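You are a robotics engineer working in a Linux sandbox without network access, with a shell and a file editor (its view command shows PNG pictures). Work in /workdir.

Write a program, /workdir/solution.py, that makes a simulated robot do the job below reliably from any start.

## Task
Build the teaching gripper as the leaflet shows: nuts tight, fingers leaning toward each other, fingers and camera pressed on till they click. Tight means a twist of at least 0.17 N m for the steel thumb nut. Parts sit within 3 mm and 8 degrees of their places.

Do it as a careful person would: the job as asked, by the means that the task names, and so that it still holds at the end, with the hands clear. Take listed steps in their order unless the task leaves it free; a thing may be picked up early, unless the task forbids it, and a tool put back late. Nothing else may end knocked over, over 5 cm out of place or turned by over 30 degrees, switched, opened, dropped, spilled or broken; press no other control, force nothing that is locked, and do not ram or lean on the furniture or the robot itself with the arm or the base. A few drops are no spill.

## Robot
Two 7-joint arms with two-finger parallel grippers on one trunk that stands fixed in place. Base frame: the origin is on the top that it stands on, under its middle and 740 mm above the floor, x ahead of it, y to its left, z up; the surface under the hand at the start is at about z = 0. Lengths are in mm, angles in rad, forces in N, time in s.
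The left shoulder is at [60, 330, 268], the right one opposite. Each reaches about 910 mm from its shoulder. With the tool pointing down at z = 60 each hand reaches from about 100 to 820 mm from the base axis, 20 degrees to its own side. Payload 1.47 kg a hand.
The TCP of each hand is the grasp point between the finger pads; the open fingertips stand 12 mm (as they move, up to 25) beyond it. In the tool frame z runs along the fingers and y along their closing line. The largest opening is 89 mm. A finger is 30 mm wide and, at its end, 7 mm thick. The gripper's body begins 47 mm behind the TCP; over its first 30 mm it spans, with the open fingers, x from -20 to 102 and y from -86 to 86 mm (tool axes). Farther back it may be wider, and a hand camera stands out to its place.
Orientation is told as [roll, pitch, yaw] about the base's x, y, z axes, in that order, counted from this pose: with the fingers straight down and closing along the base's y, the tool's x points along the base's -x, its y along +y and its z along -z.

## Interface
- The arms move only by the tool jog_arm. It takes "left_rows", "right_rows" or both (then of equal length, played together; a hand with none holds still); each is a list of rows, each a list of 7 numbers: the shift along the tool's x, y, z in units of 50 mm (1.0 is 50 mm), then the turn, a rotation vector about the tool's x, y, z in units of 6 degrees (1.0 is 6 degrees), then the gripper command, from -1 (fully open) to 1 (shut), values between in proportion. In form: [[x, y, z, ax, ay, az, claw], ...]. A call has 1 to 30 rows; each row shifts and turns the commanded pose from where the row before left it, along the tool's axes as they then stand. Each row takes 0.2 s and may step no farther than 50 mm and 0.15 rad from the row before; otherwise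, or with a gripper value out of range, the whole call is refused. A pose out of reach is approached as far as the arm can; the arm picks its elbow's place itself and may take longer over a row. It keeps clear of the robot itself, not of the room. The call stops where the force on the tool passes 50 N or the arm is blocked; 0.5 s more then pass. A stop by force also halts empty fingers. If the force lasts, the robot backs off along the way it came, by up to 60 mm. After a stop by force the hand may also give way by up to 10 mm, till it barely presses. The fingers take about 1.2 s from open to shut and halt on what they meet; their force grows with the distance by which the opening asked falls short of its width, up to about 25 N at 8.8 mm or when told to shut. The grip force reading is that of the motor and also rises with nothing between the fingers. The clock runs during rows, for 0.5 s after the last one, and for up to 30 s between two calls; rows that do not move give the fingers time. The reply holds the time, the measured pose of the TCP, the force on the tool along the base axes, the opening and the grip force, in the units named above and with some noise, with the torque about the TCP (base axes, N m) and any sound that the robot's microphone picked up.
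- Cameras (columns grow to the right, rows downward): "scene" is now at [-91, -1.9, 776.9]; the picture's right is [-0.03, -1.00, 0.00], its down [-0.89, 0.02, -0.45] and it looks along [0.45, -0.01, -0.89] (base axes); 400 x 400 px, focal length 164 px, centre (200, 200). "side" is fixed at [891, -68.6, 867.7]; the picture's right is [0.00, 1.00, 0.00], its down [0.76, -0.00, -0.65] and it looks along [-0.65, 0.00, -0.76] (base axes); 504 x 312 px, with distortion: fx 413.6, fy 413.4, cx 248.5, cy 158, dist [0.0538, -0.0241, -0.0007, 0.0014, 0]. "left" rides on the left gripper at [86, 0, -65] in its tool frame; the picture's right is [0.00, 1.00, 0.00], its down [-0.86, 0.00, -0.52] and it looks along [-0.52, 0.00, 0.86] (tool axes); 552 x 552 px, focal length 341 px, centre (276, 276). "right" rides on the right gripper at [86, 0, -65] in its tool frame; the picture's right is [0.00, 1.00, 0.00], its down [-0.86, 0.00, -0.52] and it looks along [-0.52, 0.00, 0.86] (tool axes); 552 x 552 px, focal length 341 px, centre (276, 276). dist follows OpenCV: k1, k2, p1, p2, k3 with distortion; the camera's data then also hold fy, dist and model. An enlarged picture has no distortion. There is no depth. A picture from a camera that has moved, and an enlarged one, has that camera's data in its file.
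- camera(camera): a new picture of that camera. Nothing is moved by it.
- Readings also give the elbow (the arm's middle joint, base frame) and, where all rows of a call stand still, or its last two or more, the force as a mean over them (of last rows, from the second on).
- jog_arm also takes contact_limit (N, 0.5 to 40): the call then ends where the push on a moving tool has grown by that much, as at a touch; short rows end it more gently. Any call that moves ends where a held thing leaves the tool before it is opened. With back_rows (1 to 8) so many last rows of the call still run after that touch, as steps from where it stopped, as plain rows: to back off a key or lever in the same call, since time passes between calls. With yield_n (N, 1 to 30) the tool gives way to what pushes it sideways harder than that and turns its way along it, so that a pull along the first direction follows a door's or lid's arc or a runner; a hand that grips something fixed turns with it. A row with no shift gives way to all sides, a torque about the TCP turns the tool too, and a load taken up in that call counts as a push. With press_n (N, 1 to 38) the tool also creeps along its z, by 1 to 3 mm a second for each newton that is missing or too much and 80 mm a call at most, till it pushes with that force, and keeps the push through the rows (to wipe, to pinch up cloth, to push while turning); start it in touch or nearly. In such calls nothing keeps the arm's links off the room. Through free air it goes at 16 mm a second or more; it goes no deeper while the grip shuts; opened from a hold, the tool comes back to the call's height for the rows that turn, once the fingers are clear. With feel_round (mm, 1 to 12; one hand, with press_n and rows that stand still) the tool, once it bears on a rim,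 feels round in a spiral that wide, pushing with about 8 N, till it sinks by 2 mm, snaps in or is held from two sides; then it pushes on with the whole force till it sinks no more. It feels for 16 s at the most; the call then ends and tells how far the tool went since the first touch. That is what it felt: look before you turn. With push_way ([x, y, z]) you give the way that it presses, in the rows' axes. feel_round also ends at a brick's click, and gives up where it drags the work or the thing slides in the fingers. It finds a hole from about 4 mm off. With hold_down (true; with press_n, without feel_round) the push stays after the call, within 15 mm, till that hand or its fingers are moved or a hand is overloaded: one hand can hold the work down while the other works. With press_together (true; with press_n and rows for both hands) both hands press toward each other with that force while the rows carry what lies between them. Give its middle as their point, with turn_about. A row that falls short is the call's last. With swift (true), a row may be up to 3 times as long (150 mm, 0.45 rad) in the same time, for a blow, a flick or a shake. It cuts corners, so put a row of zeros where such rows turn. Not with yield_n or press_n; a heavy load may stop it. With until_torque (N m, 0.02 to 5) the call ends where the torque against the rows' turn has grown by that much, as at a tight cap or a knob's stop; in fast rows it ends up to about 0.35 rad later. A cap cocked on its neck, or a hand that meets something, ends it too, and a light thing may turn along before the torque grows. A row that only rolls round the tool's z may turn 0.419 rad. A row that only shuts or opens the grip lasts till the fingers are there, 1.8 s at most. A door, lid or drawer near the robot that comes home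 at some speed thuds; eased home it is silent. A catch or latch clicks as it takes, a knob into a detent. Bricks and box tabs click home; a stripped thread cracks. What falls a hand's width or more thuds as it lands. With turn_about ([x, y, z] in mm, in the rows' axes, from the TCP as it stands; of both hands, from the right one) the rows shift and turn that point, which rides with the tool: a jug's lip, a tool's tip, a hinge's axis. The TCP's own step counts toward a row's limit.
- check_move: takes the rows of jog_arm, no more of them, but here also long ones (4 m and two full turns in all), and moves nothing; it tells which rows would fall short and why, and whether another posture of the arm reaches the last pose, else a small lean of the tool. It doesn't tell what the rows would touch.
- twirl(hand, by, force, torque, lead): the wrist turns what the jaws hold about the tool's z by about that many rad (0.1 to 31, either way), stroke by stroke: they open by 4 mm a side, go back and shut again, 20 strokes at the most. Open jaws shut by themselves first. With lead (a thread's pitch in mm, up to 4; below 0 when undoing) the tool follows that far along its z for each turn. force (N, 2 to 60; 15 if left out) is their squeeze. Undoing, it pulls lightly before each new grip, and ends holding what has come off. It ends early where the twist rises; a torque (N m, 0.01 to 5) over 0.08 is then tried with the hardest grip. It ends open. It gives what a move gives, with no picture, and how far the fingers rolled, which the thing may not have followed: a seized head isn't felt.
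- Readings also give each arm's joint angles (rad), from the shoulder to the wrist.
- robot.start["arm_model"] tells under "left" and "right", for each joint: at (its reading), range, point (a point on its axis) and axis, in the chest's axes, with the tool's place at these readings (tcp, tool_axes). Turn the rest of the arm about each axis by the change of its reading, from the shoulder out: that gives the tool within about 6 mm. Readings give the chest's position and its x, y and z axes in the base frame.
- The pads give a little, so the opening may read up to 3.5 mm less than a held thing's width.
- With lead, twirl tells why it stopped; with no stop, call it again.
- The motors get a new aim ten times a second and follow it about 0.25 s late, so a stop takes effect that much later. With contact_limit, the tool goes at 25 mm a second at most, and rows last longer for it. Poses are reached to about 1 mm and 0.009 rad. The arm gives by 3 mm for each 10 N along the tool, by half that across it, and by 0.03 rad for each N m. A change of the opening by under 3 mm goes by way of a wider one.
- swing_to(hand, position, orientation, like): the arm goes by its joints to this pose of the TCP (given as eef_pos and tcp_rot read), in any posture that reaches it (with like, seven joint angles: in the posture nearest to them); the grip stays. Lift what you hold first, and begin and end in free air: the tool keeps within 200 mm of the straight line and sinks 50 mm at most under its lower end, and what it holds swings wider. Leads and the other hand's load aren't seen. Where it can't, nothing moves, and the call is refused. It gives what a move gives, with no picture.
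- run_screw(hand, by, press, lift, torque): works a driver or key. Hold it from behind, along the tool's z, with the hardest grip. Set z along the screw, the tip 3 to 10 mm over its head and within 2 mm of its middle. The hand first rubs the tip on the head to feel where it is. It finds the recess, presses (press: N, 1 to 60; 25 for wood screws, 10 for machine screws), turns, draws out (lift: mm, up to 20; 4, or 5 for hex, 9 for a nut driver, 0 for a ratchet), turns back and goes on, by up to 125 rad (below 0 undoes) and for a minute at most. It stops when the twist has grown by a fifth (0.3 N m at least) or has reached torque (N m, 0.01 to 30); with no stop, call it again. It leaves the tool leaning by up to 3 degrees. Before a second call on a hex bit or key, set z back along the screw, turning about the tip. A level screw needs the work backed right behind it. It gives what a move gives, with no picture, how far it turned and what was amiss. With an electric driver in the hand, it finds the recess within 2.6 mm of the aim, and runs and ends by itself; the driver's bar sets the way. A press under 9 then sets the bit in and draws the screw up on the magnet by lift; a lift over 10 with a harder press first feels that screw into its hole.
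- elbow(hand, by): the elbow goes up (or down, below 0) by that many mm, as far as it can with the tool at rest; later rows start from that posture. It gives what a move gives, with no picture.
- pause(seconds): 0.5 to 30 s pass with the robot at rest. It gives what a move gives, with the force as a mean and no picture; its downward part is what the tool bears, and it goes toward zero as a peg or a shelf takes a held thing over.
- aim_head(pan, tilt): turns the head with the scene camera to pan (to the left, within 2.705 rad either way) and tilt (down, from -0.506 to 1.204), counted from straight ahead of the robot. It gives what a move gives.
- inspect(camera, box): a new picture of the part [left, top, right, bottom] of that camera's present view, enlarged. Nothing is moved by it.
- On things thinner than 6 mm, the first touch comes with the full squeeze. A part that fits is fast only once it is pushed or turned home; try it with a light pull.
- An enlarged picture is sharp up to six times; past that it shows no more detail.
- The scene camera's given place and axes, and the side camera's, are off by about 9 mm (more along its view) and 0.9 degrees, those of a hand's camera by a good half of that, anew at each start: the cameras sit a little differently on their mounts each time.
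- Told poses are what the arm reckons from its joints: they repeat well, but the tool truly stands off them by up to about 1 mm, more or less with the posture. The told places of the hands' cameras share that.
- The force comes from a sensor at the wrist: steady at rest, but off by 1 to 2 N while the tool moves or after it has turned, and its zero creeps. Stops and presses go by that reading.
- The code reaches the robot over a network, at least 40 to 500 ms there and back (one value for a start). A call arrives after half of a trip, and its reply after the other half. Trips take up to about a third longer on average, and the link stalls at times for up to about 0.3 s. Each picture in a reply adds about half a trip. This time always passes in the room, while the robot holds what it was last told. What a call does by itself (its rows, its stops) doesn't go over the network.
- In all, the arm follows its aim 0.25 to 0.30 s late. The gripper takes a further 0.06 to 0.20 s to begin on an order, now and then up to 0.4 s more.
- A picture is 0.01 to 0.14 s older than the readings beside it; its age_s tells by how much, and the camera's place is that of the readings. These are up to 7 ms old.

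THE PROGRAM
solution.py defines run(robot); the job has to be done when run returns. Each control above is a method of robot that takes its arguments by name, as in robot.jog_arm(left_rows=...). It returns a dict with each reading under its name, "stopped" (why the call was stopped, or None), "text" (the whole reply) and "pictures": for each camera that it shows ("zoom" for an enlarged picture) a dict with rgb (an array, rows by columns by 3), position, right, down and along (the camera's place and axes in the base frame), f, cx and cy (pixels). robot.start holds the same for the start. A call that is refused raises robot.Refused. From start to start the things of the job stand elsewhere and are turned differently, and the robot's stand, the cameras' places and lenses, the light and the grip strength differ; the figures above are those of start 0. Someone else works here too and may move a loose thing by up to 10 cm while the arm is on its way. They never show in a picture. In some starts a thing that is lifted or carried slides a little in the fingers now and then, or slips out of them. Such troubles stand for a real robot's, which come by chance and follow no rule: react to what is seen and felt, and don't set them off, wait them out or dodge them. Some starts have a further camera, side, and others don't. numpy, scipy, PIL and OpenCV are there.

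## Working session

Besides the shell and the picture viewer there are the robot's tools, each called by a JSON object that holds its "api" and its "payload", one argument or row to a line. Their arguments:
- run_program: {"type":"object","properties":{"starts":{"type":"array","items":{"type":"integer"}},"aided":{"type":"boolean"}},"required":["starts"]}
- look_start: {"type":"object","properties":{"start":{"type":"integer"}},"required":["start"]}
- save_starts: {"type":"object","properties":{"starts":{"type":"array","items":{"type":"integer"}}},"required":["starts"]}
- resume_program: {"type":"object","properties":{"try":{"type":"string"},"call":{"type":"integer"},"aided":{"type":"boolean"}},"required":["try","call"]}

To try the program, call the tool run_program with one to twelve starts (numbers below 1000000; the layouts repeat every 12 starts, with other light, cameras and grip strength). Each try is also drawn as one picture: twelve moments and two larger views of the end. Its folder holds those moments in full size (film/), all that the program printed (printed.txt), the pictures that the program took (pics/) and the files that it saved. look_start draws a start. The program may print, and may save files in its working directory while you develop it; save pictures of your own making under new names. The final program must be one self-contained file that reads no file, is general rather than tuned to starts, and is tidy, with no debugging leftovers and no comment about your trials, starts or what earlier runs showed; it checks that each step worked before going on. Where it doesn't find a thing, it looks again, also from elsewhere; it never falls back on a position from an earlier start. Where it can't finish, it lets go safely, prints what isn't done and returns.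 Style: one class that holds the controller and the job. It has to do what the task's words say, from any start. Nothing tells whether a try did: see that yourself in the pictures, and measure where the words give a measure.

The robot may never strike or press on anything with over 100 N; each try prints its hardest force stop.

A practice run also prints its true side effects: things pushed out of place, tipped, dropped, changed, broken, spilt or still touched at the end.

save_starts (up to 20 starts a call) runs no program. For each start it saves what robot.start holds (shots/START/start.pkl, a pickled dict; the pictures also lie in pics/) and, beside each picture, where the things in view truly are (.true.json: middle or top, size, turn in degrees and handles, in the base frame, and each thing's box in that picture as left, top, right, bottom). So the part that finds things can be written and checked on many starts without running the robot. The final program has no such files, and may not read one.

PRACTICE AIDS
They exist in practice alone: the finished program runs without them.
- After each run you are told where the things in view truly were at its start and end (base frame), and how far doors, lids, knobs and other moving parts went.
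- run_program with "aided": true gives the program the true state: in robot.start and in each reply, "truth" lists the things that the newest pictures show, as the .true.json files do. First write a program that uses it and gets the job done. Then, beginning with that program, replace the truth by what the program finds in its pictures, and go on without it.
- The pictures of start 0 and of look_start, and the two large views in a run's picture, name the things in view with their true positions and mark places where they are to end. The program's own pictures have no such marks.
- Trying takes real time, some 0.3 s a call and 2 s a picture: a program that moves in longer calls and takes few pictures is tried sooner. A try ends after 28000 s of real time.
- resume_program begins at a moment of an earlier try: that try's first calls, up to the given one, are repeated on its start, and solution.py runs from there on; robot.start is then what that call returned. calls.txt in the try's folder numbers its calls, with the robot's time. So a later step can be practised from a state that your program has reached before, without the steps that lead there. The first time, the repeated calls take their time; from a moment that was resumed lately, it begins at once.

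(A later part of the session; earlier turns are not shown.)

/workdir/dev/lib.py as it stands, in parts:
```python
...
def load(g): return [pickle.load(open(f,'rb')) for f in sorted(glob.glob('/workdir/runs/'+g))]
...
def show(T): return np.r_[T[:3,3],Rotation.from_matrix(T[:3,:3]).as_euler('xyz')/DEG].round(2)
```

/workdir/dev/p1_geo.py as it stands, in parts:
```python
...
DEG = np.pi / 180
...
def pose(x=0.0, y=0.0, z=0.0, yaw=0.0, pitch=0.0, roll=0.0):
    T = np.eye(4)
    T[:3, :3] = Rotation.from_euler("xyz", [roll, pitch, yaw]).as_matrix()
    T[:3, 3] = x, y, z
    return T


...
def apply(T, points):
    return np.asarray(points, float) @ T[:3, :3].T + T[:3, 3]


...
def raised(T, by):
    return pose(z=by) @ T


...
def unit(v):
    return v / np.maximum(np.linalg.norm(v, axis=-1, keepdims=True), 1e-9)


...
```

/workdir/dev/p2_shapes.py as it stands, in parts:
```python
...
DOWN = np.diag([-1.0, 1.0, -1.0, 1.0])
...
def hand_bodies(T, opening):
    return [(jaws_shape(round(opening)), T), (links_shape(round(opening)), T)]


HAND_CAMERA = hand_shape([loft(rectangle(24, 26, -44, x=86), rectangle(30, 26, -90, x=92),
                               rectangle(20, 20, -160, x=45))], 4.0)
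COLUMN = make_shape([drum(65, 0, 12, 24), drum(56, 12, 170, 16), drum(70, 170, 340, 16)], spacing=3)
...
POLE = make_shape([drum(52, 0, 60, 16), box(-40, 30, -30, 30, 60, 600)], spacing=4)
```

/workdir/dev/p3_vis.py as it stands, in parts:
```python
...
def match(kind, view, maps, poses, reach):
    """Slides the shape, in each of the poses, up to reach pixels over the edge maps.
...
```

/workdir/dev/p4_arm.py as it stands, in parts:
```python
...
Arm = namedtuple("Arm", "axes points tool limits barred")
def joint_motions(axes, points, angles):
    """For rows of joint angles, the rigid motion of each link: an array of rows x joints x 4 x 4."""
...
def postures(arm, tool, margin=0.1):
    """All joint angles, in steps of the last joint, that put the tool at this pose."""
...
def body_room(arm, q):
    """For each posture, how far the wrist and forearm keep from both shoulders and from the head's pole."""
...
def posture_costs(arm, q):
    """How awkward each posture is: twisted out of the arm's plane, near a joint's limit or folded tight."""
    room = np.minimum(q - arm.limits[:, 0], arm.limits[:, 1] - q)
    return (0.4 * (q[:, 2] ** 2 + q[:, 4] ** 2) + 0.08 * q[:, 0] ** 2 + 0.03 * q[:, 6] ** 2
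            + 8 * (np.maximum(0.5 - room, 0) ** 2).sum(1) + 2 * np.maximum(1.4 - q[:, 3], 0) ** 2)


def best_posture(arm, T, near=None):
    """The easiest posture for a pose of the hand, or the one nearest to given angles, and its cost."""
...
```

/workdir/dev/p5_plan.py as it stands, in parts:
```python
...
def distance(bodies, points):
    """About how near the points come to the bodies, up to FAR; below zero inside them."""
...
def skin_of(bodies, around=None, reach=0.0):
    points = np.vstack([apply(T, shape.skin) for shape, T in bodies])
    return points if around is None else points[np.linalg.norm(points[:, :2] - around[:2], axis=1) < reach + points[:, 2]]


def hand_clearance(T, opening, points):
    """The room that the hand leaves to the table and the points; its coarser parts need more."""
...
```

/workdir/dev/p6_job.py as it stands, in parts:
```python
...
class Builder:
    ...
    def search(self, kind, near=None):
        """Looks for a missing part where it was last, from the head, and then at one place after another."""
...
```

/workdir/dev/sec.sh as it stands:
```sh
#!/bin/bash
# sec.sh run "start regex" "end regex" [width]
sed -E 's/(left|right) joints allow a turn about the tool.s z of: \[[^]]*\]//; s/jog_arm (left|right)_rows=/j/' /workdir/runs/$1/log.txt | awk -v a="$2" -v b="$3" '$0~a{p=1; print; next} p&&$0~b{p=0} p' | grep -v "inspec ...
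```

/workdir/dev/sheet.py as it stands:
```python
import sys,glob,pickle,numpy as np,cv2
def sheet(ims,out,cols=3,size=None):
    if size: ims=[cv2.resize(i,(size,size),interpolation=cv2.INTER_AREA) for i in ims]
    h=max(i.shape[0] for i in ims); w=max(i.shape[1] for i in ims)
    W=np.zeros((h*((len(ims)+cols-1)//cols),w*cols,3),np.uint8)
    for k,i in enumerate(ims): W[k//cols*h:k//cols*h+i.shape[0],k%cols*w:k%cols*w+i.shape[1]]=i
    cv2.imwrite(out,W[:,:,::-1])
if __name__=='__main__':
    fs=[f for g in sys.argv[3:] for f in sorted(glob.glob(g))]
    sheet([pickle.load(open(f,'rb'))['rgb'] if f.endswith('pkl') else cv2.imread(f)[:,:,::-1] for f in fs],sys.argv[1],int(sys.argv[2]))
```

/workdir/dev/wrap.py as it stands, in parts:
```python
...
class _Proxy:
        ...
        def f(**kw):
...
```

```bash
cd /workdir/dev; python an.py '012*' 300; cat lib.py | head -40; python - <<'E'
import pickle
o=pickle.load(open('/workdir/runs/013_start17/bound.pkl','rb'))
print(len(o))
for x in o[:6]: print(x[0],x[3][:600].replace('\n',' | '))
E
```

```text
== 012_start13 feel: spacer1 spacer2 spacer4
   cover@222 feel x6; insert! x3; set_down#275; place!; FIT53:any_way_up sc0.17 seen0.69 mv3.0
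   nut1@329 posture x3
   nut3@405 search#412; search#418; search#424; search#430
== 012_start15 feel: rack1 nut1 nut2
   pinion@42 search#42
   spacer3@182 posture x3; feel
   spacer4@210 posture; feel
   cover@238 FIT46:measure_seat sc0.00 seen0.00 mv0.0; feel x6; insert! x3; set_down#285; place!
   nut3@400 travel! x3; posture x3; pick!
   finger2@527 posture x2; FIT95:held_fit sc0.87 seen0.57 mv3.1
== 012_start17 feel: spacer2 spacer3
   rack1@71 short x5; swing x2; travel!
   rack2@108 feel; FIT23:sight sc0.00 seen0.00 mv0.0; FIT24:sight sc0.45 seen0.86 mv10.3
   spacer1@139 pick!; search#160; feel
   cover@275 search#278; search#284; search#290; search#296; search#302; search#308; search#314; search#320; search#326; search#332; search#338; search#344; search#350; search#356; do_step!
== 012_start19 feel: rack2 spacer2 spacer4
   rack1@68 short x3; swing; travel!
   cover@240 search#246; search#252; search#258; search#264; search#270; search#276; search#282; search#288; search#294; search#300; search#306; search#312; search#318; search#324; do_step!
== 012_start21 feel: spacer1 nut4
    posture
   pinion@41 FIT7:pick sc0.04 seen1.00 mv0.5; pick!
   rack2@111 short x14; refused x3; travel! x6; swing x2; pick! x3; STOP#163row 8 : the held thing left the tool; search#166; still_holds!
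   spacer4@294 noplan x3
   cover@324 feel x6; insert! x2; FIT53:held_fit sc0.66 seen0.85 mv3.9; FIT55:held_fit sc0.73 seen0.72 mv4.3
   nut3@450 search#453; FIT69:pick sc0.60 seen1.00 mv3.6; feel
import glob,pickle,sys,os
os.environ["OMP_NUM_THREADS"]="1"; os.environ["OPENBLAS_NUM_THREADS"]="1"
for _f in sorted(glob.glob('/workdir/dev/p[0-9]_*.py')): exec(compile(open(_f).read(),_f,'exec'))
sys.path.insert(0,'/workdir/dev')
from sheet import sheet
np.set_printoptions(precision=3,suppress=True,linewidth=200)
NOM=np.eye(4); NOM[:3,:3]=np.array([[0,1,0],[-.8557,0,-.5175],[-.5175,0,.8557]]).T; NOM[:3,:3]=Rotation.from_matrix(NOM[:3,:3]).as_matrix(); NOM[:3,3]=86,0,-65
def load(g): return [pickle.load(open(f,'rb')) for f in sorted(glob.glob('/workdir/runs/'+g))]
def toolT(d,key='tool'):
    T=np.eye(4); T[:3,3],T[:3,:3]=d[key]; return T
def camT(d):
    T=np.eye(4); T[:3,3]=d['position']; T[:3,:3]=Rotation.from_matrix(np.c_[d['right'],d['down'],d['along']]).as_matrix(); return T
def draw(view,items,others=(),k=1):
    im=cv2.resize(view.rgb,None,fx=k,fy=k,interpolation=cv2.INTER_CUBIC)
    for sh,T in items:
        p,t,rim,_=visible_edges(sh,T,view,others)
        for (u,v),r in zip((project(view,apply(T,p))+.5)*k-.5,rim):
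            cv2.circle(im,(int(round(u)),int(round(v))),1 if k>1 or view.f>700 else 0,(0,255,0) if r else (255,0,255),-1)
    return im
def tri(views,pix):
    A=np.zeros((3,3)); b=np.zeros(3)
    for v,p in zip(views,pix):
        d=unit(v.camera[:3,:3]@np.r_[(np.array(p)-v.centre)/v.f,1]); M=np.eye(3)-np.outer(d,d); A+=M; b+=M@v.camera[:3,3]
    X=np.linalg.solve(A,b); return X
def show(T): return np.r_[T[:3,3],Rotation.from_matrix(T[:3,:3]).as_euler('xyz')/DEG].round(2)
288
0 left hand would fall short: row 2 (row 2: the arm would meet the other arm; short by 166.0 mm and 0.0 rad; no clear posture reaches the last pose from here)
1 left hand would fall short: row 2 (row 2: the arm would meet the robot's body; short by 190.0 mm and 0.0 rad; no clear posture reaches the last pose from here)
2 left hand would fall short: row 2 (row 2: the arm would meet the robot's body; short by 109.0 mm and 0.0 rad; no clear posture reaches the last pose from here)
0 left hand would fall short: row 2 (row 2: the arm would meet the other arm; short by 168.0 mm and 0.0 rad; no clear posture reaches the last pose from here)
1 left hand would fall short: row 2 (row 2: the arm would meet the robot's body; short by 63.0 mm and 0.0 rad; no clear posture reaches the last pose from here)
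2 left hand would fall short: row 1, 2 (row 1: joint 2, 7 at its end (1 is at the shoulder); short by 23.0 mm and 0.052 rad; no clear posture reaches the last pose from here)
```

```bash
cd /workdir/dev; cat > t_bound.py <<'E'
from lib import *
import re
o=pickle.load(open('/workdir/runs/013_start17/bound.pkl','rb'))
st=pickle.load(open(sorted(glob.glob('/workdir/runs/012_start17/state_*.pkl'))[2],'rb'))
arms={h:Arm(*[x if not isinstance(x,tuple) else [] for x in a[2]]) for h,a in st['arms'].items()}
arm=arms['left']
fur=[(POLE, pose())] + [(COLUMN, pose(*a.points[0, :2])) for a in arms.values()]
pts=skin_of(fur)
rows=[]
for k,A,B,t in o:
    m=re.match(r'left hand would fall short: row 2 \(row 2: the arm would meet (.*?); short by (\S+) mm',t)
    if not m: continue
    T=B.copy(); T[:3,3]+=float(m[2])*unit(A[:3,3]-B[:3,3])
    q=postures(arm,T@DOWN)
    if not len(q): continue
    q=q[posture_costs(arm,q).argmin()]
    rows.append((k,T,q,body_room(arm,q)[0],hand_clearance(raised(T,0),16,pts) if T[2,3]>40 else distance(hand_bodies(T,16)+[(HAND_CAMERA,T)],pts),m[1],'no clear' in t))
if __name__=='__main__':
  for k in range(3):
    print('--',k,sum(r[0]==k for r in rows))
    for r in sorted([r for r in rows if r[0]==k],key=lambda r:-min(r[3],r[4]))[::2]: print(show(r[1]).round(0),'room %.0f hand %.0f'%(r[3],r[4]),r[5][4:9],r[6])
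E
python t_bound.py
```

```text
-- 0 86
[ 171. -204.  220.    0.   10.  -35.] room 68 hand 26 other True
[ 168. -175.  150.    0.  -10.  -23.] room 31 hand 26 other True
[ 247. -212.  220.    0.  -30.   -8.] room 33 hand 26 other True
[ 151. -171.  150.    0.  -10.  134.] room 33 hand 26 other True
[ 130. -209.  220.    0.  -40.  180.] room 103 hand 26 other True
[ 171. -224.  220.    0.    0. -128.] room 45 hand 26 other True
[ 181. -263.  220.    0.    0. -134.] room 44 hand 20 other True
[ 196. -307.  220.    0.  -40.  -88.] room 48 hand 18 other True
[158. -77. 220.   0. -20.  60.] room 17 hand 26 other True
[ 144. -254.  220.    0.  -20. -168.] room 75 hand 14 other True
[ 240. -220.  150.    0.   35.  152.] room 14 hand 23 other True
[ 181. -145.  150.    0.   20. -149.] room 10 hand 26 other True
[ 158. -243.  220.    0.  -10.  171.] room 62 hand 5 other True
[ 132. -254.   90.    0.  -30.  165.] room 2 hand 1 robot True
[ 165. -201.   90.    0.  -20.  -38.] room -1 hand 26 other True
[ 136. -231.   90.    0.   35.   97.] room 19 hand -4 other True
[ 173. -260.  220.   -0.   35.   63.] room 77 hand -6 other True
[ 137. -107.   30.   -0.  -20.   29.] room -7 hand 30 other True
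[ 106. -202.   30.   -0.   20.   57.] room 24 hand -7 robot True
[ 159. -194.   90.    0.    0.  -91.] room -9 hand 26 other True
[  84. -198.   30.   -0.   20.  100.] room -10 hand -6 robot True
[ 182. -196.   90.    0.  -10.  -17.] room -11 hand 26 other True
[ 104. -155.   30.    0.    0.    5.] room -12 hand 30 other True
[  97. -154.   90.    0.    0.   69.] room 2 hand -13 other True
[ 117. -233.   30.    0.   20.  109.] room -15 hand -4 other True
[ 173. -226.   30.    0.   20.  131.] room -16 hand 30 other True
[ 118. -165.   30.    0.    0.   54.] room -17 hand 1 other True
[ 131. -171.   30.    0.    0.  162.] room -18 hand 30 other True
[ 179. -167.   30.    0.   10. -165.] room -20 hand 30 other True
[ 144. -180.   30.    0.    0.   23.] room -20 hand 22 other True
[ 241. -164.   30.    0.   20. -152.] room -21 hand 6 other True
[ 168. -307.   90.   -0.   35.   14.] room 53 hand -24 other True
[ 270. -223.   90.    0.  -30.  -11.] room -28 hand 19 other True
[ 167. -210.   30.    0.    0. -115.] room -31 hand 30 other True
[ 144. -247.   30.    0.  -10. -131.] room -33 hand 26 other True
[ 178. -262.   90.    0.    0.  -85.] room -35 hand -3 other True
[ 203. -267.   90.   -0.  -10.  -29.] room -38 hand 1 other True
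[  99. -135.   90.    0.   20. -171.] room -41 hand 26 other True
[ 207. -281.   90.    0.   10.  168.] room -48 hand -12 other True
[ 177. -169.   30.   -0.  -20.   88.] room -50 hand -8 other True
[ 101. -226.   90.    0.  -40.  -32.] room -53 hand 3 robot True
[ 225. -217.   30.    0.   20. -125.] room -62 hand -27 other True
[ 192. -275.   30.    0.   10.  -97.] room -64 hand -5 other True
-- 1 95
[ 77.   9.  30.   0. -40. 150.] room 92 hand 3 robot True
[  73.   14.   30.    0.  -10. -148.] room 26 hand 3 robot True
[  71.   21.   30.    0.  -30. -167.] room 76 hand 1 robot True
[ 70.  33.  30.   0. -30. 153.] room 59 hand 1 robot True
[ 88.  -1.  30.  -0. -10. 101.] room 8 hand -1 robot True
[152.  -0.  30.   0. -10.   3.] room 24 hand -3 robot True
[ 85. -33.  30.   0.  10.  61.] room 17 hand -4 robot True
[ 87.  35.  30.   0.  10. 116.] room 13 hand -6 robot True
[ 76.  44.  30.   0. -10. 132.] room 18 hand -7 robot True
[ 21.  11. 220.   0. -40. 166.] room 66 hand -9 robot True
[ 87. -27.  30.  -0. -10. -84.] room -3 hand -11 robot True
[73. 34. 30.  0. 10. 83.] room 20 hand -11 robot True
[  79.   10.   30.    0.    0. -130.] room -7 hand -12 robot True
[ 35.   3. 150.   0. -30. 135.] room 22 hand -14 robot True
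[ 74.  -8.  30.   0.  35. -16.] room 85 hand -15 robot True
[ 52. -27.  90.  -0.  20.  43.] room 24 hand -15 robot True
[  73.  -32.   30.    0.    0. -164.] room -7 hand -17 robot True
[ 72.  -8.  30.   0.   0. 175.] room -15 hand -19 robot True
[  71.   22.   30.    0.    0. -142.] room -13 hand -20 robot True
[68. 38. 30.  0.  0. 67.] room -9 hand -22 robot True
[ 32.  -2. 220.  -0.  20. -10.] room 22 hand -22 robot True
[115.  61.  30.   0.   0.  27.] room 43 hand -24 robot True
[ 19.  -0. 220.   0. -20. 163.] room 7 hand -24 robot True
[  42.  -14.  220.    0.   35. -117.] room 35 hand -24 robot True
[ 52.   7. 150.   0.  35. -90.] room -16 hand -25 robot True
[ 63.   3.  90.   0.  35. -34.] room 64 hand -26 robot True
[ 82. -33.  90.   0.  10. -22.] room 15 hand -28 robot True
[ 86. -39. 150.   0.   0.  -7.] room -2 hand -29 robot True
[ 49.  16. 150.   0. -20. 104.] room -23 hand -32 robot True
[ 58. -19. 150.   0.  20.  92.] room -5 hand -33 robot True
[  85.  -40.   30.    0.   20. -124.] room -35 hand -7 robot True
[ 96.  22.  90.   0.  35. 156.] room -6 hand -37 robot True
[ 50.  12. 220.   0. -30. -31.] room 2 hand -39 robot True
[  18.    6.  220.    0.  -10. -136.] room -28 hand -40 robot True
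[ 92.  28.  30.   0. -20. -13.] room -39 hand -40 robot True
[  18.    2.  220.    0.  -10. -127.] room -32 hand -41 robot True
[175.  84.  30.   0. -40.  24.] room -44 hand -43 robot True
[ 46.  19. 150.   0.   0.  86.] room -37 hand -46 robot True
[161.  19.  90.  -0. -40.  21.] room -47 hand -45 robot True
[  43.   11.  150.    0.    0. -157.] room -43 hand -49 robot True
[ 41. -12. 150.   0.   0. 147.] room -44 hand -51 robot True
[ 93.  14.  30.   0.  10. 169.] room -30 hand -51 robot True
[ 142.  -27.   90.    0.   35. -176.] room -50 hand -53 robot True
[168. -88.  30.   0. -40. -37.] room -39 hand -56 robot True
[  28.   16.  220.    0.   10. -105.] room -58 hand -56 robot True
[103.  41.  90.   0. -40.  49.] room -62 hand -29 robot True
[157. -22. 150.   0. -40.  -4.] room -73 hand -60 robot True
[ 60. -25. 150.   0. -20.  30.] room -80 hand -36 robot True
-- 2 67
[148. 179.  30.   0.  10.  10.] room 55 hand 30 robot True
[193. 189.  30.  -0. -20.  28.] room 51 hand 30 robot True
[226. 172.  30.   0.  10. 117.] room 46 hand 30 robot True
[192. 185.  30.   0.   0. 151.] room 57 hand 30 robot True
[ 195.  159.   30.    0.   35. -178.] room 40 hand 30 robot True
[ 225.  224.   30.    0.    0. -163.] room 55 hand 30 robot True
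[ 185.  212.   30.    0.  -20. -135.] room 54 hand 30 robot True
[238. 354.  30.   0.   0. -30.] room 42 hand 26 robot True
[166. 280.  30.   0. -30.  87.] room 66 hand 18 robot True
[ 155.  229.   30.    0.  -30. -150.] room 16 hand 24 robot True
[156. 276.  90.   0. -10. 167.] room 35 hand 14 robot True
[160. 337.  30.   0. -30. 179.] room 15 hand 12 robot True
[146. 273.  30.   0. -40. 108.] room 36 hand 11 robot True
[ 194.  341.   90.    0.  -20. -104.] room 18 hand 10 robot True
[137. 267.  30.   0. -20. 157.] room 50 hand 9 robot True
[154. 348. 220.   0. -40. 139.] room 89 hand 2 robot True
[180. 349. 220.   0. -40. 102.] room 70 hand 1 robot True
[153. 235. 220.   0.  10.  47.] room 53 hand -0 robot True
[ 136.  230.   90.    0.  -30. -141.] room 16 hand -2 robot True
[181. 319. 220.   0. -30. -98.] room 64 hand -2 robot True
[ 187.  286.   90.    0.   35. -126.] room 36 hand -4 robot True
[185. 274. 150.   0.  20.  90.] room 16 hand -5 robot True
[154. 275.  30.  -0.  35.  19.] room 16 hand -6 robot True
[158. 267. 220.   0.  20.  44.] room 61 hand -7 robot True
[183. 187. 150.  -0. -40.  -9.] room 13 hand -10 robot True
[175. 357. 220.   0.  10.  59.] room 63 hand -15 robot True
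[224. 348. 220.   0. -30.  37.] room 21 hand -15 robot True
[213. 340. 220.   0.   0.  34.] room 58 hand -16 robot True
[151. 223. 150.   0.   0. -15.] room 16 hand -18 robot True
[304. 308.  30.  -0. -40.  22.] room 16 hand -19 robot True
[ 131.  252.   90.    0.   35. -113.] room 15 hand -20 robot True
[272. 259.  30.   0. -20. -18.] room 21 hand -22 robot True
[145. 251. 220.   0.  10.  -6.] room 62 hand -27 robot True
[296. 367.  30.  -0. -40. -12.] room 2 hand -44 robot True
```

```bash
cd /workdir/dev; cat > t.py <<'E'
from t_bound import *
a=arms['right']; s=a.points[0]
for d in (330,400,450):
    rest=pose(s[0]+110,s[1]-d,330,-130*DEG); q=best_posture(a,rest)[0]; M=joint_motions(a.axes,a.points,q)[0]
    print(d,q,apply(M[3],a.points[3]),apply(M[3],a.points[4]))
rest=pose(s[0]+110,s[1]-330,330,-130*DEG); q=best_posture(a,rest)[0]; M=joint_motions(a.axes,a.points,q)[0]; el=apply(M[3],a.points[3])
print(a.points, a.tool[:3,3])
up=np.linspace(s,el,30)
out=[]
for k,T,q,room,hand,*_ in rows:
    M=joint_motions(arm.axes,arm.points,q)[0]; e,w=apply(M[3],arm.points[3]),apply(M[3],arm.points[4])
    if k==0:
        col=apply(T,np.c_[np.zeros((12,2)),np.linspace(80,300,12)]); fore=np.linspace(w,e,12); cam=apply(T,[[-86,0,75]])
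        D=lambda P: np.linalg.norm(P[:,None]-up,axis=2).min()
        out.append((min(room,hand),D(col),D(fore),D(cam)))
    if k==2 and min(room,hand)>10: print(show(T).round(0),q,(w-arm.points[0]).round(0),e.round(0))
out=np.array(out); print(out[np.argsort(-out[:,0])][:30].round(0).tolist()); print(np.percentile(out[:,1:3].min(1),[0,10,25,50,75,90,100]))
E
python t.py
```

```text
330 [-0.911 -0.464 -0.264  2.175 -0.119  1.418 -2.003] [  -3.439 -270.782  552.696] [ 137.6   -591.423  576.779]
400 [-0.903 -0.234 -0.351  1.978 -0.081  1.384 -2.103] [  33.435 -325.715  564.447] [ 144.638 -658.528  576.782]
450 [-1.32  -0.055 -0.011  1.81  -0.001  1.386 -2.203] [  68.478 -365.555  563.441] [ 151.926 -706.349  576.798]
[[  60.    -330.2    268.   ]
 [  60.    -330.2    268.   ]
 [  59.997 -330.18   560.983]
 [ 112.538 -330.201  560.997]
 [  35.003 -330.148  903.446]
 [  35.003 -330.148  903.446]
 [ -41.015 -330.146 1000.404]] [ -41.043 -330.125 1150.205]
[238. 354.  30.   0.   0. -30.] [ 1.641 -1.054 -1.435  2.949  1.81  -1.09   0.901] [189. -51.   9.] [129. 577. 419.]
[148. 179.  30.   0.  10.  10.] [-1.006 -1.008  1.547  2.896 -1.843 -1.184 -0.501] [189. -96.  -6.] [-28.  93. 425.]
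[265. 226.  30.  -0. -20.  16.] [-0.984 -1.471  1.466  2.993 -1.494 -1.194 -0.601] [169. -69.  15.] [-58.  59. 303.]
[193. 189.  30.  -0. -20.  28.] [-0.537 -1.401  1.455  2.915 -1.79  -1.088  0.2  ] [ 127. -161.   19.] [-161.  138.  324.]
[132. 195.  30.   0. -10.  77.] [-0.575 -1.266  1.475  2.916 -1.891 -1.204  1.052] [ 135. -155.   12.] [-145.  135.  361.]
[166. 280.  30.   0. -30.  87.] [-0.079  0.888  1.322  2.847  2.062 -1.175 -2.353] [  43. -217.  -51.] [299. 298. 443.]
[154. 262.  90.  -0. -20.  99.] [ 1.777 -1.426 -0.998  3.059 -0.887  1.805  0.3  ] [119. -80.  79.] [162. 601. 338.]
[146. 273.  30.   0. -40. 108.] [ 0.743 -0.17   0.233  2.973 -0.178  1.014 -0.15 ] [ 107. -156.   -1.] [ 52. 320. 565.]
[226. 172.  30.   0.  10. 117.] [-1.08  -0.725  1.427  2.935 -1.707 -0.844  1.102] [192. -58.  -1.] [ 17. 139. 492.]
[137. 271. 150.   0. -20. 142.] [ 0.481 -1.124  0.172  3.009  0.11   1.6   -0.15 ] [ 81. -76. 140.] [-159.  434.  441.]
[141. 121.  30.   0.  10. 148.] [-0.448 -1.157  1.439  2.929 -1.651 -1.074  2.303] [ 117. -165.   14.] [-157.  168.  392.]
[192. 185.  30.   0.   0. 151.] [-0.969 -1.03   1.468  2.889 -1.816 -1.074  1.953] [191. -97.   9.] [-38.  95. 423.]
[156. 276.  90.   0. -10. 167.] [-1.132 -0.976  1.085  2.95  -2.332 -1.149  2.053] [187.  -6.  59.] [  5. 103. 452.]
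[281. 346.  30.   0.  10. 176.] [ 1.492 -0.506 -1.231  2.941  1.897 -0.539 -1.803] [191. -56.   8.] [ 99. 460. 533.]
[160. 337.  30.   0. -30. 179.] [ 0.647 -0.493 -0.858  3.058 -0.466  1.036  0.3  ] [161.  29.  12.] [ -3. 427. 542.]
[ 195.  159.   30.    0.   35. -178.] [ 1.412  0.306  0.509  2.959  1.785 -0.728  0.2  ] [ -68. -163.  -79.] [ 56. 196. 534.]
[ 215.  168.   30.    0.   20. -175.] [ 1.408  0.047  0.097  2.883  2.106 -0.414 -0.551] [  14. -214.  -28.] [ 66. 264. 558.]
[ 225.  224.   30.    0.    0. -163.] [-1.244 -1.177  1.485  2.898 -1.753 -1.21   2.454] [207. -43.   9.] [ 23.  58. 385.]
[ 272.  397.   30.    0.   10. -153.] [ 1.313 -0.403 -1.215  2.932  1.936 -0.506 -1.452] [200. -24.   4.] [ 82. 437. 545.]
[ 155.  229.   30.    0.  -30. -150.] [-0.691 -0.878  1.238  3.054  1.141  1.432 -0.05 ] [146. -75.  14.] [-74. 155. 468.]
[ 161.  349.   30.    0.  -40. -144.] [-0.256 -0.142 -0.188  2.946  0.116  1.027  0.1  ] [178.  84.  -0.] [ 67. 342. 565.]
[ 171.  289.   30.    0.  -30. -138.] [-1.092 -0.877  1.246  3.052  1.052  1.419 -0.2  ] [164. -13.  13.] [  5. 117. 468.]
[ 185.  212.   30.    0.  -20. -135.] [-1.016  1.522  1.656  2.901  1.83  -1.234 -0.501] [ 166. -129.   17.] [258. 551. 287.]
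[ 226.  286.   30.    0.  -20. -107.] [ 1.622 -1.417 -1.48   2.888  1.878 -1.142 -0.551] [211. -33.  16.] [127. 616. 318.]
[ 194.  341.   90.    0.  -20. -104.] [-1.497 -1.673  1.08   3.05   1.055  2.063 -0.1  ] [144.  22.  80.] [ 85.  33. 263.]
[205. 349.  30.   0. -20. -92.] [ 1.184 -1.377 -1.474  2.933  1.931 -1.125 -0.701] [195.  48.  14.] [  0. 615. 330.]
[203. 337.  30.   0. -40. -86.] [-1.448 -0.346  0.77   3.057  0.877  1.092  0.15 ] [124. 107.  -1.] [ 88. 262. 556.]
[[26.0, 171.0, 220.0, 169.0], [26.0, 188.0, 273.0, 140.0], [26.0, 171.0, 242.0, 203.0], [26.0, 169.0, 234.0, 194.0], [26.0, 201.0, 283.0, 158.0], [26.0, 128.0, 209.0, 156.0], [26.0, 189.0, 237.0, 214.0], [26.0, 177.0, 220.0, 191.0], [26.0, 172.0, 281.0, 225.0], [26.0, 184.0, 234.0, 274.0], [26.0, 154.0, 199.0, 239.0], [26.0, 189.0, 256.0, 263.0], [20.0, 141.0, 182.0, 223.0], [19.0, 202.0, 267.0, 180.0], [18.0, 154.0, 237.0, 196.0], [18.0, 184.0, 253.0, 263.0], [17.0, 152.0, 230.0, 166.0], [15.0, 174.0, 241.0, 165.0], [14.0, 139.0, 223.0, 212.0], [14.0, 154.0, 216.0, 220.0], [14.0, 173.0, 250.0, 226.0], [12.0, 129.0, 164.0, 212.0], [10.0, 120.0, 205.0, 272.0], [9.0, 159.0, 240.0, 233.0], [5.0, 142.0, 203.0, 208.0], [2.0, 163.0, 225.0, 243.0], [1.0, 162.0, 209.0, 243.0], [-0.0, 134.0, 164.0, 161.0], [-1.0, 175.0, 251.0, 239.0], [-2.0, 135.0, 184.0, 191.0]]
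[116.116 127.829 141.323 162.977 173.945 193.286 228.007]
```

```bash
cd /workdir/dev; ls ../shots | tr '\n' ' '; cat sheet.py; python - <<'E'
import glob,cv2,numpy as np
fs=[sorted(glob.glob(f'/workdir/shots/{i}/pics/*scene.png'))[0] for i in range(12)]
ims=[cv2.imread(f) for f in fs]
cv2.imwrite('/workdir/pics/a.png',np.vstack([np.hstack(ims[i*4:i*4+4]) for i in range(3)]))
E
```

```text
0 1 10 11 2 3 4 5 6 7 8 9 import sys,glob,pickle,numpy as np,cv2
def sheet(ims,out,cols=3,size=None):
    if size: ims=[cv2.resize(i,(size,size),interpolation=cv2.INTER_AREA) for i in ims]
    h=max(i.shape[0] for i in ims); w=max(i.shape[1] for i in ims)
    W=np.zeros((h*((len(ims)+cols-1)//cols),w*cols,3),np.uint8)
    for k,i in enumerate(ims): W[k//cols*h:k//cols*h+i.shape[0],k%cols*w:k%cols*w+i.shape[1]]=i
    cv2.imwrite(out,W[:,:,::-1])
if __name__=='__main__':
    fs=[f for g in sys.argv[3:] for f in sorted(glob.glob(g))]
    sheet([pickle.load(open(f,'rb'))['rgb'] if f.endswith('pkl') else cv2.imread(f)[:,:,::-1] for f in fs],sys.argv[1],int(sys.argv[2]))
```

View /workdir/pics/a.png

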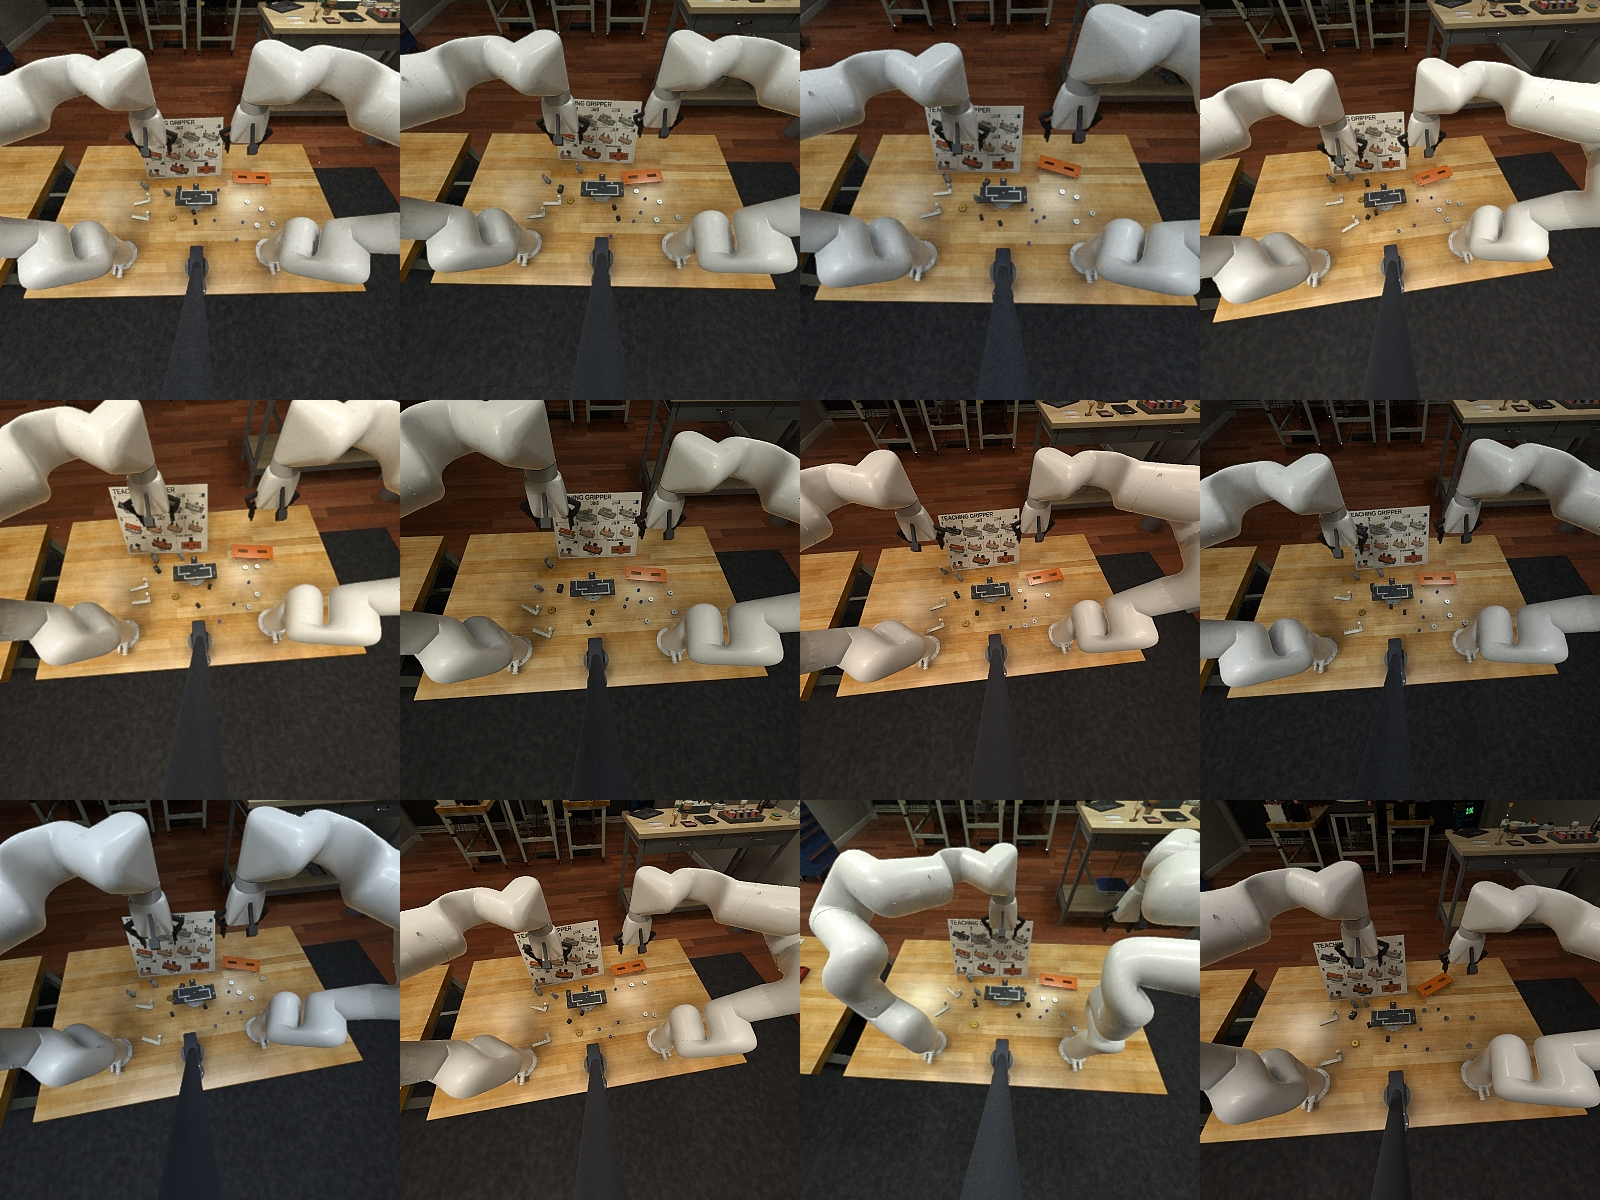

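```bash
cd /workdir/dev; cat > sc.py <<'E'
import sys,glob,re,collections,numpy as np
D=collections.defaultdict(list)
for d in sorted(glob.glob('/workdir/runs/'+sys.argv[1])):
    for l in open(d+'/log.txt'):
        m=re.search(r'FIT(\d+) (\w+) (\w+) .* sc (\S+) seen (\S+) n (\d+)',l)
        if m: D[m[3],m[2]].append((float(m[4]),d.split('/')[-1].replace('_start','s')+':'+m[1]))
for k in sorted(D):
    v=sorted(D[k]); print(k,len(v),'med %.2f'%np.median([x[0] for x in v]),' '.join('%.2f(%s)'%x for x in v[:4]))
E
python sc.py '012*'; ./sec.sh 012_start13 "do_step nut 3" "do_step nut 4" 170 | grep -v "jog_arm\|truth" | head -60; ./sec.sh 012_start21 "do_step spacer 4" "do_step cover" 200 | grep -v "jog_arm" | head -40
```

```text
('base', 'measure_seat') 61 med 0.79 0.00(012s15:46) 0.63(012s21:107) 0.66(012s15:111) 0.68(012s13:68)
('camera', 'held_fit') 3 med 0.85 0.79(012s13:111) 0.85(012s15:112) 0.87(012s21:108)
('camera', 'pick') 6 med 0.93 0.89(012s13:109) 0.90(012s13:108) 0.92(012s15:109) 0.93(012s21:105)
('camera', 'sight') 3 med 0.81 0.81(012s13:112) 0.81(012s21:109) 0.85(012s15:113)
('cover', 'any_way_up') 3 med 0.80 0.17(012s13:53) 0.80(012s13:54) 0.86(012s15:53)
('cover', 'held_fit') 13 med 0.67 0.55(012s13:52) 0.56(012s13:47) 0.56(012s13:49) 0.56(012s13:51)
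('cover', 'pick') 10 med 0.65 0.61(012s13:44) 0.62(012s21:48) 0.62(012s21:49) 0.63(012s13:45)
('cover', 'sight') 3 med 0.94 0.91(012s21:56) 0.94(012s13:59) 0.95(012s15:58)
('finger', 'held_fit') 6 med 0.86 0.83(012s13:88) 0.84(012s13:94) 0.86(012s21:91) 0.87(012s15:95)
('finger', 'measure_seat') 6 med 0.82 0.75(012s13:105) 0.75(012s13:99) 0.81(012s15:100) 0.83(012s15:106)
('finger', 'pick') 12 med 0.81 0.77(012s15:86) 0.78(012s13:85) 0.79(012s13:90) 0.80(012s13:84)
('finger', 'sight') 12 med 0.83 0.76(012s13:104) 0.77(012s13:89) 0.77(012s13:98) 0.82(012s15:99)
('nut', 'held_fit') 12 med 0.55 0.50(012s21:72) 0.51(012s13:69) 0.51(012s13:81) 0.51(012s21:78)
('nut', 'pick') 26 med 0.62 0.54(012s13:78) 0.55(012s13:66) 0.58(012s13:60) 0.58(012s15:59)
('nut', 'sight') 24 med 0.64 0.54(012s15:77) 0.55(012s21:73) 0.56(012s13:82) 0.56(012s15:63)
('other', 'calibrate') 30 med 0.77 0.68(012s13:6) 0.69(012s13:5) 0.71(012s13:3) 0.71(012s13:4)
('pinion', 'held_fit') 5 med 0.86 0.82(012s13:10) 0.85(012s19:10) 0.86(012s17:10) 0.89(012s21:11)
('pinion', 'pick') 11 med 0.79 0.04(012s21:7) 0.71(012s13:8) 0.73(012s17:8) 0.74(012s19:8)
('pinion', 'sight') 10 med 0.79 0.62(012s19:14) 0.74(012s13:14) 0.76(012s17:14) 0.77(012s13:11)
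('rack', 'any_way_up') 1 med 0.71 0.71(012s21:21)
('rack', 'held_fit') 10 med 0.80 0.78(012s13:22) 0.78(012s17:16) 0.79(012s19:16) 0.80(012s13:16)
('rack', 'measure_seat') 6 med 0.84 0.79(012s13:87) 0.82(012s15:94) 0.84(012s13:93) 0.85(012s21:84)
('rack', 'pick') 22 med 0.74 0.60(012s13:19) 0.65(012s19:12) 0.65(012s19:13) 0.67(012s13:13)
('rack', 'sight') 22 med 0.80 0.00(012s17:23) 0.45(012s17:24) 0.63(012s19:17) 0.73(012s13:23)
('spacer', 'held_fit') 20 med 0.91 0.88(012s17:30) 0.89(012s19:27) 0.89(012s19:37) 0.90(012s13:27)
('spacer', 'pick') 42 med 0.93 0.88(012s13:25) 0.88(012s13:30) 0.88(012s19:25) 0.89(012s13:35)
('spacer', 'sight') 20 med 0.90 0.83(012s21:32) 0.85(012s13:43) 0.86(012s15:43) 0.86(012s19:28)
('tip', 'held_fit') 6 med 0.94 0.93(012s15:107) 0.93(012s21:103) 0.94(012s13:100) 0.95(012s15:101)
('tip', 'pick') 12 med 0.96 0.89(012s15:104) 0.91(012s13:103) 0.92(012s21:100) 0.93(012s21:99)
('tip', 'sight') 12 med 0.98 0.94(012s13:101) 0.97(012s13:107) 0.97(012s13:113) 0.97(012s13:114)
>do_step nut 3
>fetch nut 3 0
>plan (nut, [193.3 -359.9 -0.2 0.0 -0.0 4.6]) nut 3 {left,right}
<plan (Plan(4.0 right g[-7.2 0.0 30.5 0.0 -30.0 0.0] w24 pick[200.4 -361.2 30.3 -0.0 -30.0 169.6] place[362.0 98.1 92.8 0.1 -29.9 -135.3]), True) cpu 4
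#407 j30 t1316 [338.5, 592.4, 303.6] [  3.8  -6.5 101.1] F[0.2, 0.3, 1.1] M[-0.05, 0.02, 0.0] op 36.3 gf 0.0 
#408 j11 t1320 [167.3, 659.1, 330.6] [ -0.1   0.  130.3] F[-0.25, 0.34, 0.79] M[-0.06, -0.03, 0.0] op 36.3 gf 0.0 
>face (nut, [193.3 -359.9 -0.2 0.0 -0.0 4.6]) 214.46 [200.4 -361.2 30.3 -0.0 -30.0 169.6]
#410 j30 t1327 [239.4, -368.5, 99.4] [ -0.2 -29.9 169.8] F[0.8, -0.3, 0.9] M[0.03, 0.04, 0.02] op 35.6 gf 0.0 
#411 j1 t1328 [239.4, -368.4, 99.7] [ -0.2 -29.8 169.8] F[0.83, -0.26, 0.66] M[0.03, 0.06, 0.01] op 35.6 gf 0.0 
<face True 
>search nut [ 193.3  -359.92    7.84]
>look_about nut [ 193.3  -359.92    7.84]
>face (spacer, [193.3 -359.9 7.8 0.0 0.0 0.0]) 290 unlike=()
#414 j10 t1332 [276.1, -362.3, 199.5] [  0.1 -20.1 179.9] F[0.58, -0.14, 0.86] M[0.01, 0.06, 0.0] op 35.6 gf 0.1 
<face True 
<look_about True 
<search True 
LOOSE [('camera', 342, 215), ('nut', 275, -283), ('finger', 389, 289), ('finger', 459, 125), ('tip', 242, -59), ('tip', 185, -76), ('nut', 195, -359)]
<fetch None cpu 6
>fetch nut 3 0
>plan (nut, [194.7 -359.4 0.1 0.0 0.0 -0.1]) nut 3 {left,right}
<plan (Plan(3.9 right g[-7.2 0.0 30.5 0.0 -30.0 0.0] w24 pick[201.7 -361.3 30.5 0.0 -30.0 164.9] place[361.8 98.2 92.9 0.1 -29.9 -134.9]), True) cpu 5
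>face (nut, [194.7 -359.4 0.1 0.0 0.0 -0.1]) 214.46 [201.7 -361.3 30.5 0.0 -30.0 164.9]
#417 j10 t1341 [239.9, -371.3, 99.9] [  0.  -29.9 165. ] F[0.72, -0.5, 0.48] M[0.05, 0.05, 0.0] op 35.6 gf 0.2 
<face True 
>search nut [ 194.7  -359.39    8.09]
>look_about nut [ 194.7  -359.39    8.09]
>face (spacer, [194.7 -359.4 8.1 0.0 0.0 0.0]) 290 unlike=()
#420 j10 t1345 [277.3, -362.1, 199.9] [ -0.3 -20.3 179.9] F[0.46, -0.07, 0.81] M[0.0, 0.07, 0.0] op 35.6 gf 0.0 
<face True 
<look_about True 
<search True 
LOOSE [('camera', 342, 215), ('nut', 275, -283), ('finger', 389, 289), ('finger', 459, 125), ('tip', 242, -59), ('tip', 185, -76), ('nut', 195, -359)]
<fetch None cpu 6
>fetch nut 3 0
>plan (nut, [194.8 -359.2 0.1 -0.0 0.0 -1.2]) nut 3 {left,right}
<plan (Plan(3.9 right g[-7.2 0.0 30.5 0.0 -30.0 0.0] w24 pick[201.7 -361.2 30.6 0.0 -30.0 163.8] place[361.8 98.2 92.9 0.1 -29.9 -134.9]), True) cpu 4
>face (nut, [194.8 -359.2 0.1 -0.0 0.0 -1.2]) 214.46 [201.7 -361.2 30.6 0.0 -30.0 163.8]
#423 j10 t1353 [241.1, -372.3, 100.3] [  0.  -29.9 163.8] F[0.64, -0.49, 0.48] M[0.01, 0.05, 0.02] op 35.6 gf 0.1 
<face True 
>search nut [ 194.77 -359.19    8.11]
>look_about nut [ 194.77 -359.19    8.11]
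>face (spacer, [194.8 -359.2 8.1 0.0 0.0 0.0]) 290 unlike=()
#426 j10 t1357 [277.6, -361.7, 200.0] [  0.5 -19.9 179.7] F[0.44, 0.04, 0.76] M[-0.02, 0.06, 0.01] op 35.6 gf 0.0 
<face True 
<look_about True 
<search True 
LOOSE [('camera', 342, 215), ('nut', 275, -284), ('finger', 389, 289), ('finger', 459, 125), ('tip', 242, -59), ('tip', 185, -76), ('nut', 195, -359)]
<fetch None cpu 6
>fetch nut 3 0
>plan (nut, [195.1 -359.4 0.1 0.0 0.0 -0.4]) nut 3 {left,right}
<plan (Plan(3.9 right g[-7.2 0.0 30.5 0.0 -30.0 0.0] w24 pick[202.0 -361.3 30.6 0.0 -30.0 164.6] place[361.8 98.2 92.9 0.1 -29.9 -134.9]), True) cpu 5
>face (nut, [195.1 -359.4 0.1 0.0 0.0 -0.4]) 214.46 [202.0 -361.3 30.6 0.0 -30.0 164.6]
#429 j10 t1366 [240.3, -371.2, 99.4] [ -0.6 -30.1 165.1] F[0.76, -0.4, 0.55] M[0.02, 0.07, 0.02] op 35.6 gf 0.1 
<face True 
>search nut [ 195.06 -359.4     8.11]
>look_about nut [ 195.06 -359.4     8.11]
>face (spacer, [195.1 -359.4 8.1 0.0 0.0 0.0]) 290 unlike=()
#432 j10 t1370 [277.7, -361.5, 200.4] [  0.3 -20.2 180. ] F[0.39, 0.09, 0.77] M[-0.01, 0.04, 0.0] op 35.6 gf 0.1 
<face True 
>do_step spacer 4
>fetch spacer 4 0
>plan (spacer, [164.2 -44.7 -0.1 0.0 0.0 0.0]) spacer 4 {left,right}
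<plan (None, True) cpu 32
>face (spacer, [164.2 -44.7 -0.1 0.0 0.0 0.0]) 210.31 None
#296 j30 t773 [167.3, -42.4, 135.2] [  -0.1   -7.8 -120.2] F[0.07, 0.08, 0.35] M[-0.03, 0.02, -0.01] op 24.4 gf 0.1 
#297 j1 t774 [167.3, -42.4, 135.1] [  -0.1   -7.8 -120.2] F[0.19, 0.22, 0.34] M[-0.02, 0.02, 0.0] op 24.4 gf 0.1 
<face True 
>plan (spacer, [163.2 -44.1 -0.2 -0.0 -0.0 2.2]) spacer 4 (right)
<plan (None, True) cpu 14
<fetch None cpu 48
>fetch spacer 4 0
>plan (spacer, [163.2 -44.1 -0.2 -0.0 -0.0 2.2]) spacer 4 {left,right}
<plan (None, True) cpu 27
>face (spacer, [163.2 -44.1 -0.2 -0.0 -0.0 2.2]) 210.31 None
#300 j16 t809 [163.2, -40.0, 135.4] [  0.   -8.3 -60. ] F[0.4, 0.14, 0.52] M[-0.01, 0.04, -0.01] op 24.4 gf 0.0 
<face True 
>plan (spacer, [164.1 -45.8 -1.0 -0.0 0.1 -9.2]) spacer 4 (right)
<plan (Plan(3.0 right g[0.0 0.0 27.9 0.0 0.0 0.0] w16 pick[164.1 -45.8 26.9 -0.0 -0.1 -114.2] place[302.7 92.5 72.3 0.1 -0.0 -59.9]), True) 
>pick (spacer, [164.1 -45.8 -1.0 -0.0 0.1 -9.2]) Plan(3.0 right g[0.0 0.0 27.9 0.0 0.0 0.0] w16 pick[164.1 -45.8 26.9 -0.0 -0.1 -114.2] place[302.7 92.5 72.3 0.1 -0.0 -59.9]) view
#302 j3 t816 [163.3, -39.9, 135.3] [  0.   -8.3 -60. ] F[0.26, 0.15, 0.61] M[-0.01, 0.06, -0.02] op 26.4 gf 0.0 
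#304 j21 t821 [164.0, -45.4, 82.5] [  -0.1    0.1 -113.8] F[-0.03, 0.38, 0.52] M[-0.04, -0.02, -0.01] op 26.4 gf 0.1 
truth [('spacer', [163.0, -43.0, 7.0], -101.0, 0)]
FIT43 pick spacer Fit([162.7 -44.7 -1.3 -0.1 0.0 -10.7] sc 0.96 seen 1.00 n 96) moved [-1.43  1.07 -0.38] [-0.04 -0.01 -1.46]
FIT44 pick spacer Fit([163.0 -44.0 -0.2 -0.1 0.1 -14.1] sc 0.90 seen 1.00 n 192) moved [-1.1   1.74  0.73] [-0.02  0.01 -4.87]
#306 j2 t823 [163.0, -44.0, 67.2] [   0.1   -0.4 -114.3] F[0.1, 0.1, 0.6] M[-0.01, 0.02, -0.01] op 26.4 gf 0.1 
#307 j9 contact_limit=8 t826 [162.2, -43.6, 27.7] [   0.1   -0.4 -114.3] F[0.0, 0.1, 0.4] M[-0.02, 0.0, 0.0] op 26.4 gf 0.1 
#308 j3 t828 [162.3, -43.5, 27.8] [   0.1   -0.3 -114.3] F[-0.01, 0.09, 0.29] M[0.0, -0.01, 0.0] op 15.6 gf 23.0 
#309 j7 t830 [163.1, -43.5, 89.7] [   0.1   -0.4 -114.3] F[0.2, 0.3, 0.0] M[-0.05, 0.03, 0.0] op 15.6 gf 22.9 
#310 j2 t832 [163.0, -43.4, 89.5] [   0.1   -0.4 -114.3] F[0.14, 0.15, 0.02] M[-0.02, 0.01, 0.0] op 15.6 gf 22.6 
<pick True 
<fetch Plan(3.0 right g[0.0 0.0 27.9 0.0 0.0 0.0] w16 pick[164.1 -45.8 26.9 -0.0 -0.1 -114.2] place[302.7 92.5 72.3 0.1 -0.0 -59.9]) cpu 31
>place spacer 4 Plan(3.0 right g[0.0 0.0 27.9 0.0 0.0 0.0] w16 pick[164.1 -45.8 26.9 -0.0 -0.1 -114.2] place[302.7 92.5 72.3 0.1 -0.0 -59.9])
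#312 j19 t837 [303.4, 91.2, 124.6] [  0.2   0.  -60.2] F[0.4, -0.3, -0.1] M[0.06, 0.06, 0.0] op 15.6 gf 22.9 
#313 j2 t838 [303.4, 91.3, 124.7] [  0.2   0.  -60.2] F[0.4, -0.42, -0.1] M[0.06, 0.07, 0.0] op 15.6 gf 23.4 
>measure_seat spacer 4
truth [('spacer', [303.0, 92.0, 103.0], -47.0, 0)]
FIT45 measure_seat base Fit([330.5 -0.7 44.8 -0.0 -0.0 0.2] sc 0.74 seen 0.34 n 416) moved [ 0.54 -0.2   0.38] [0.   0.05 0.03]
<measure_seat [303.2 92.2 44.8 -0.0 -0.0 0.2] 
>measure_held
```

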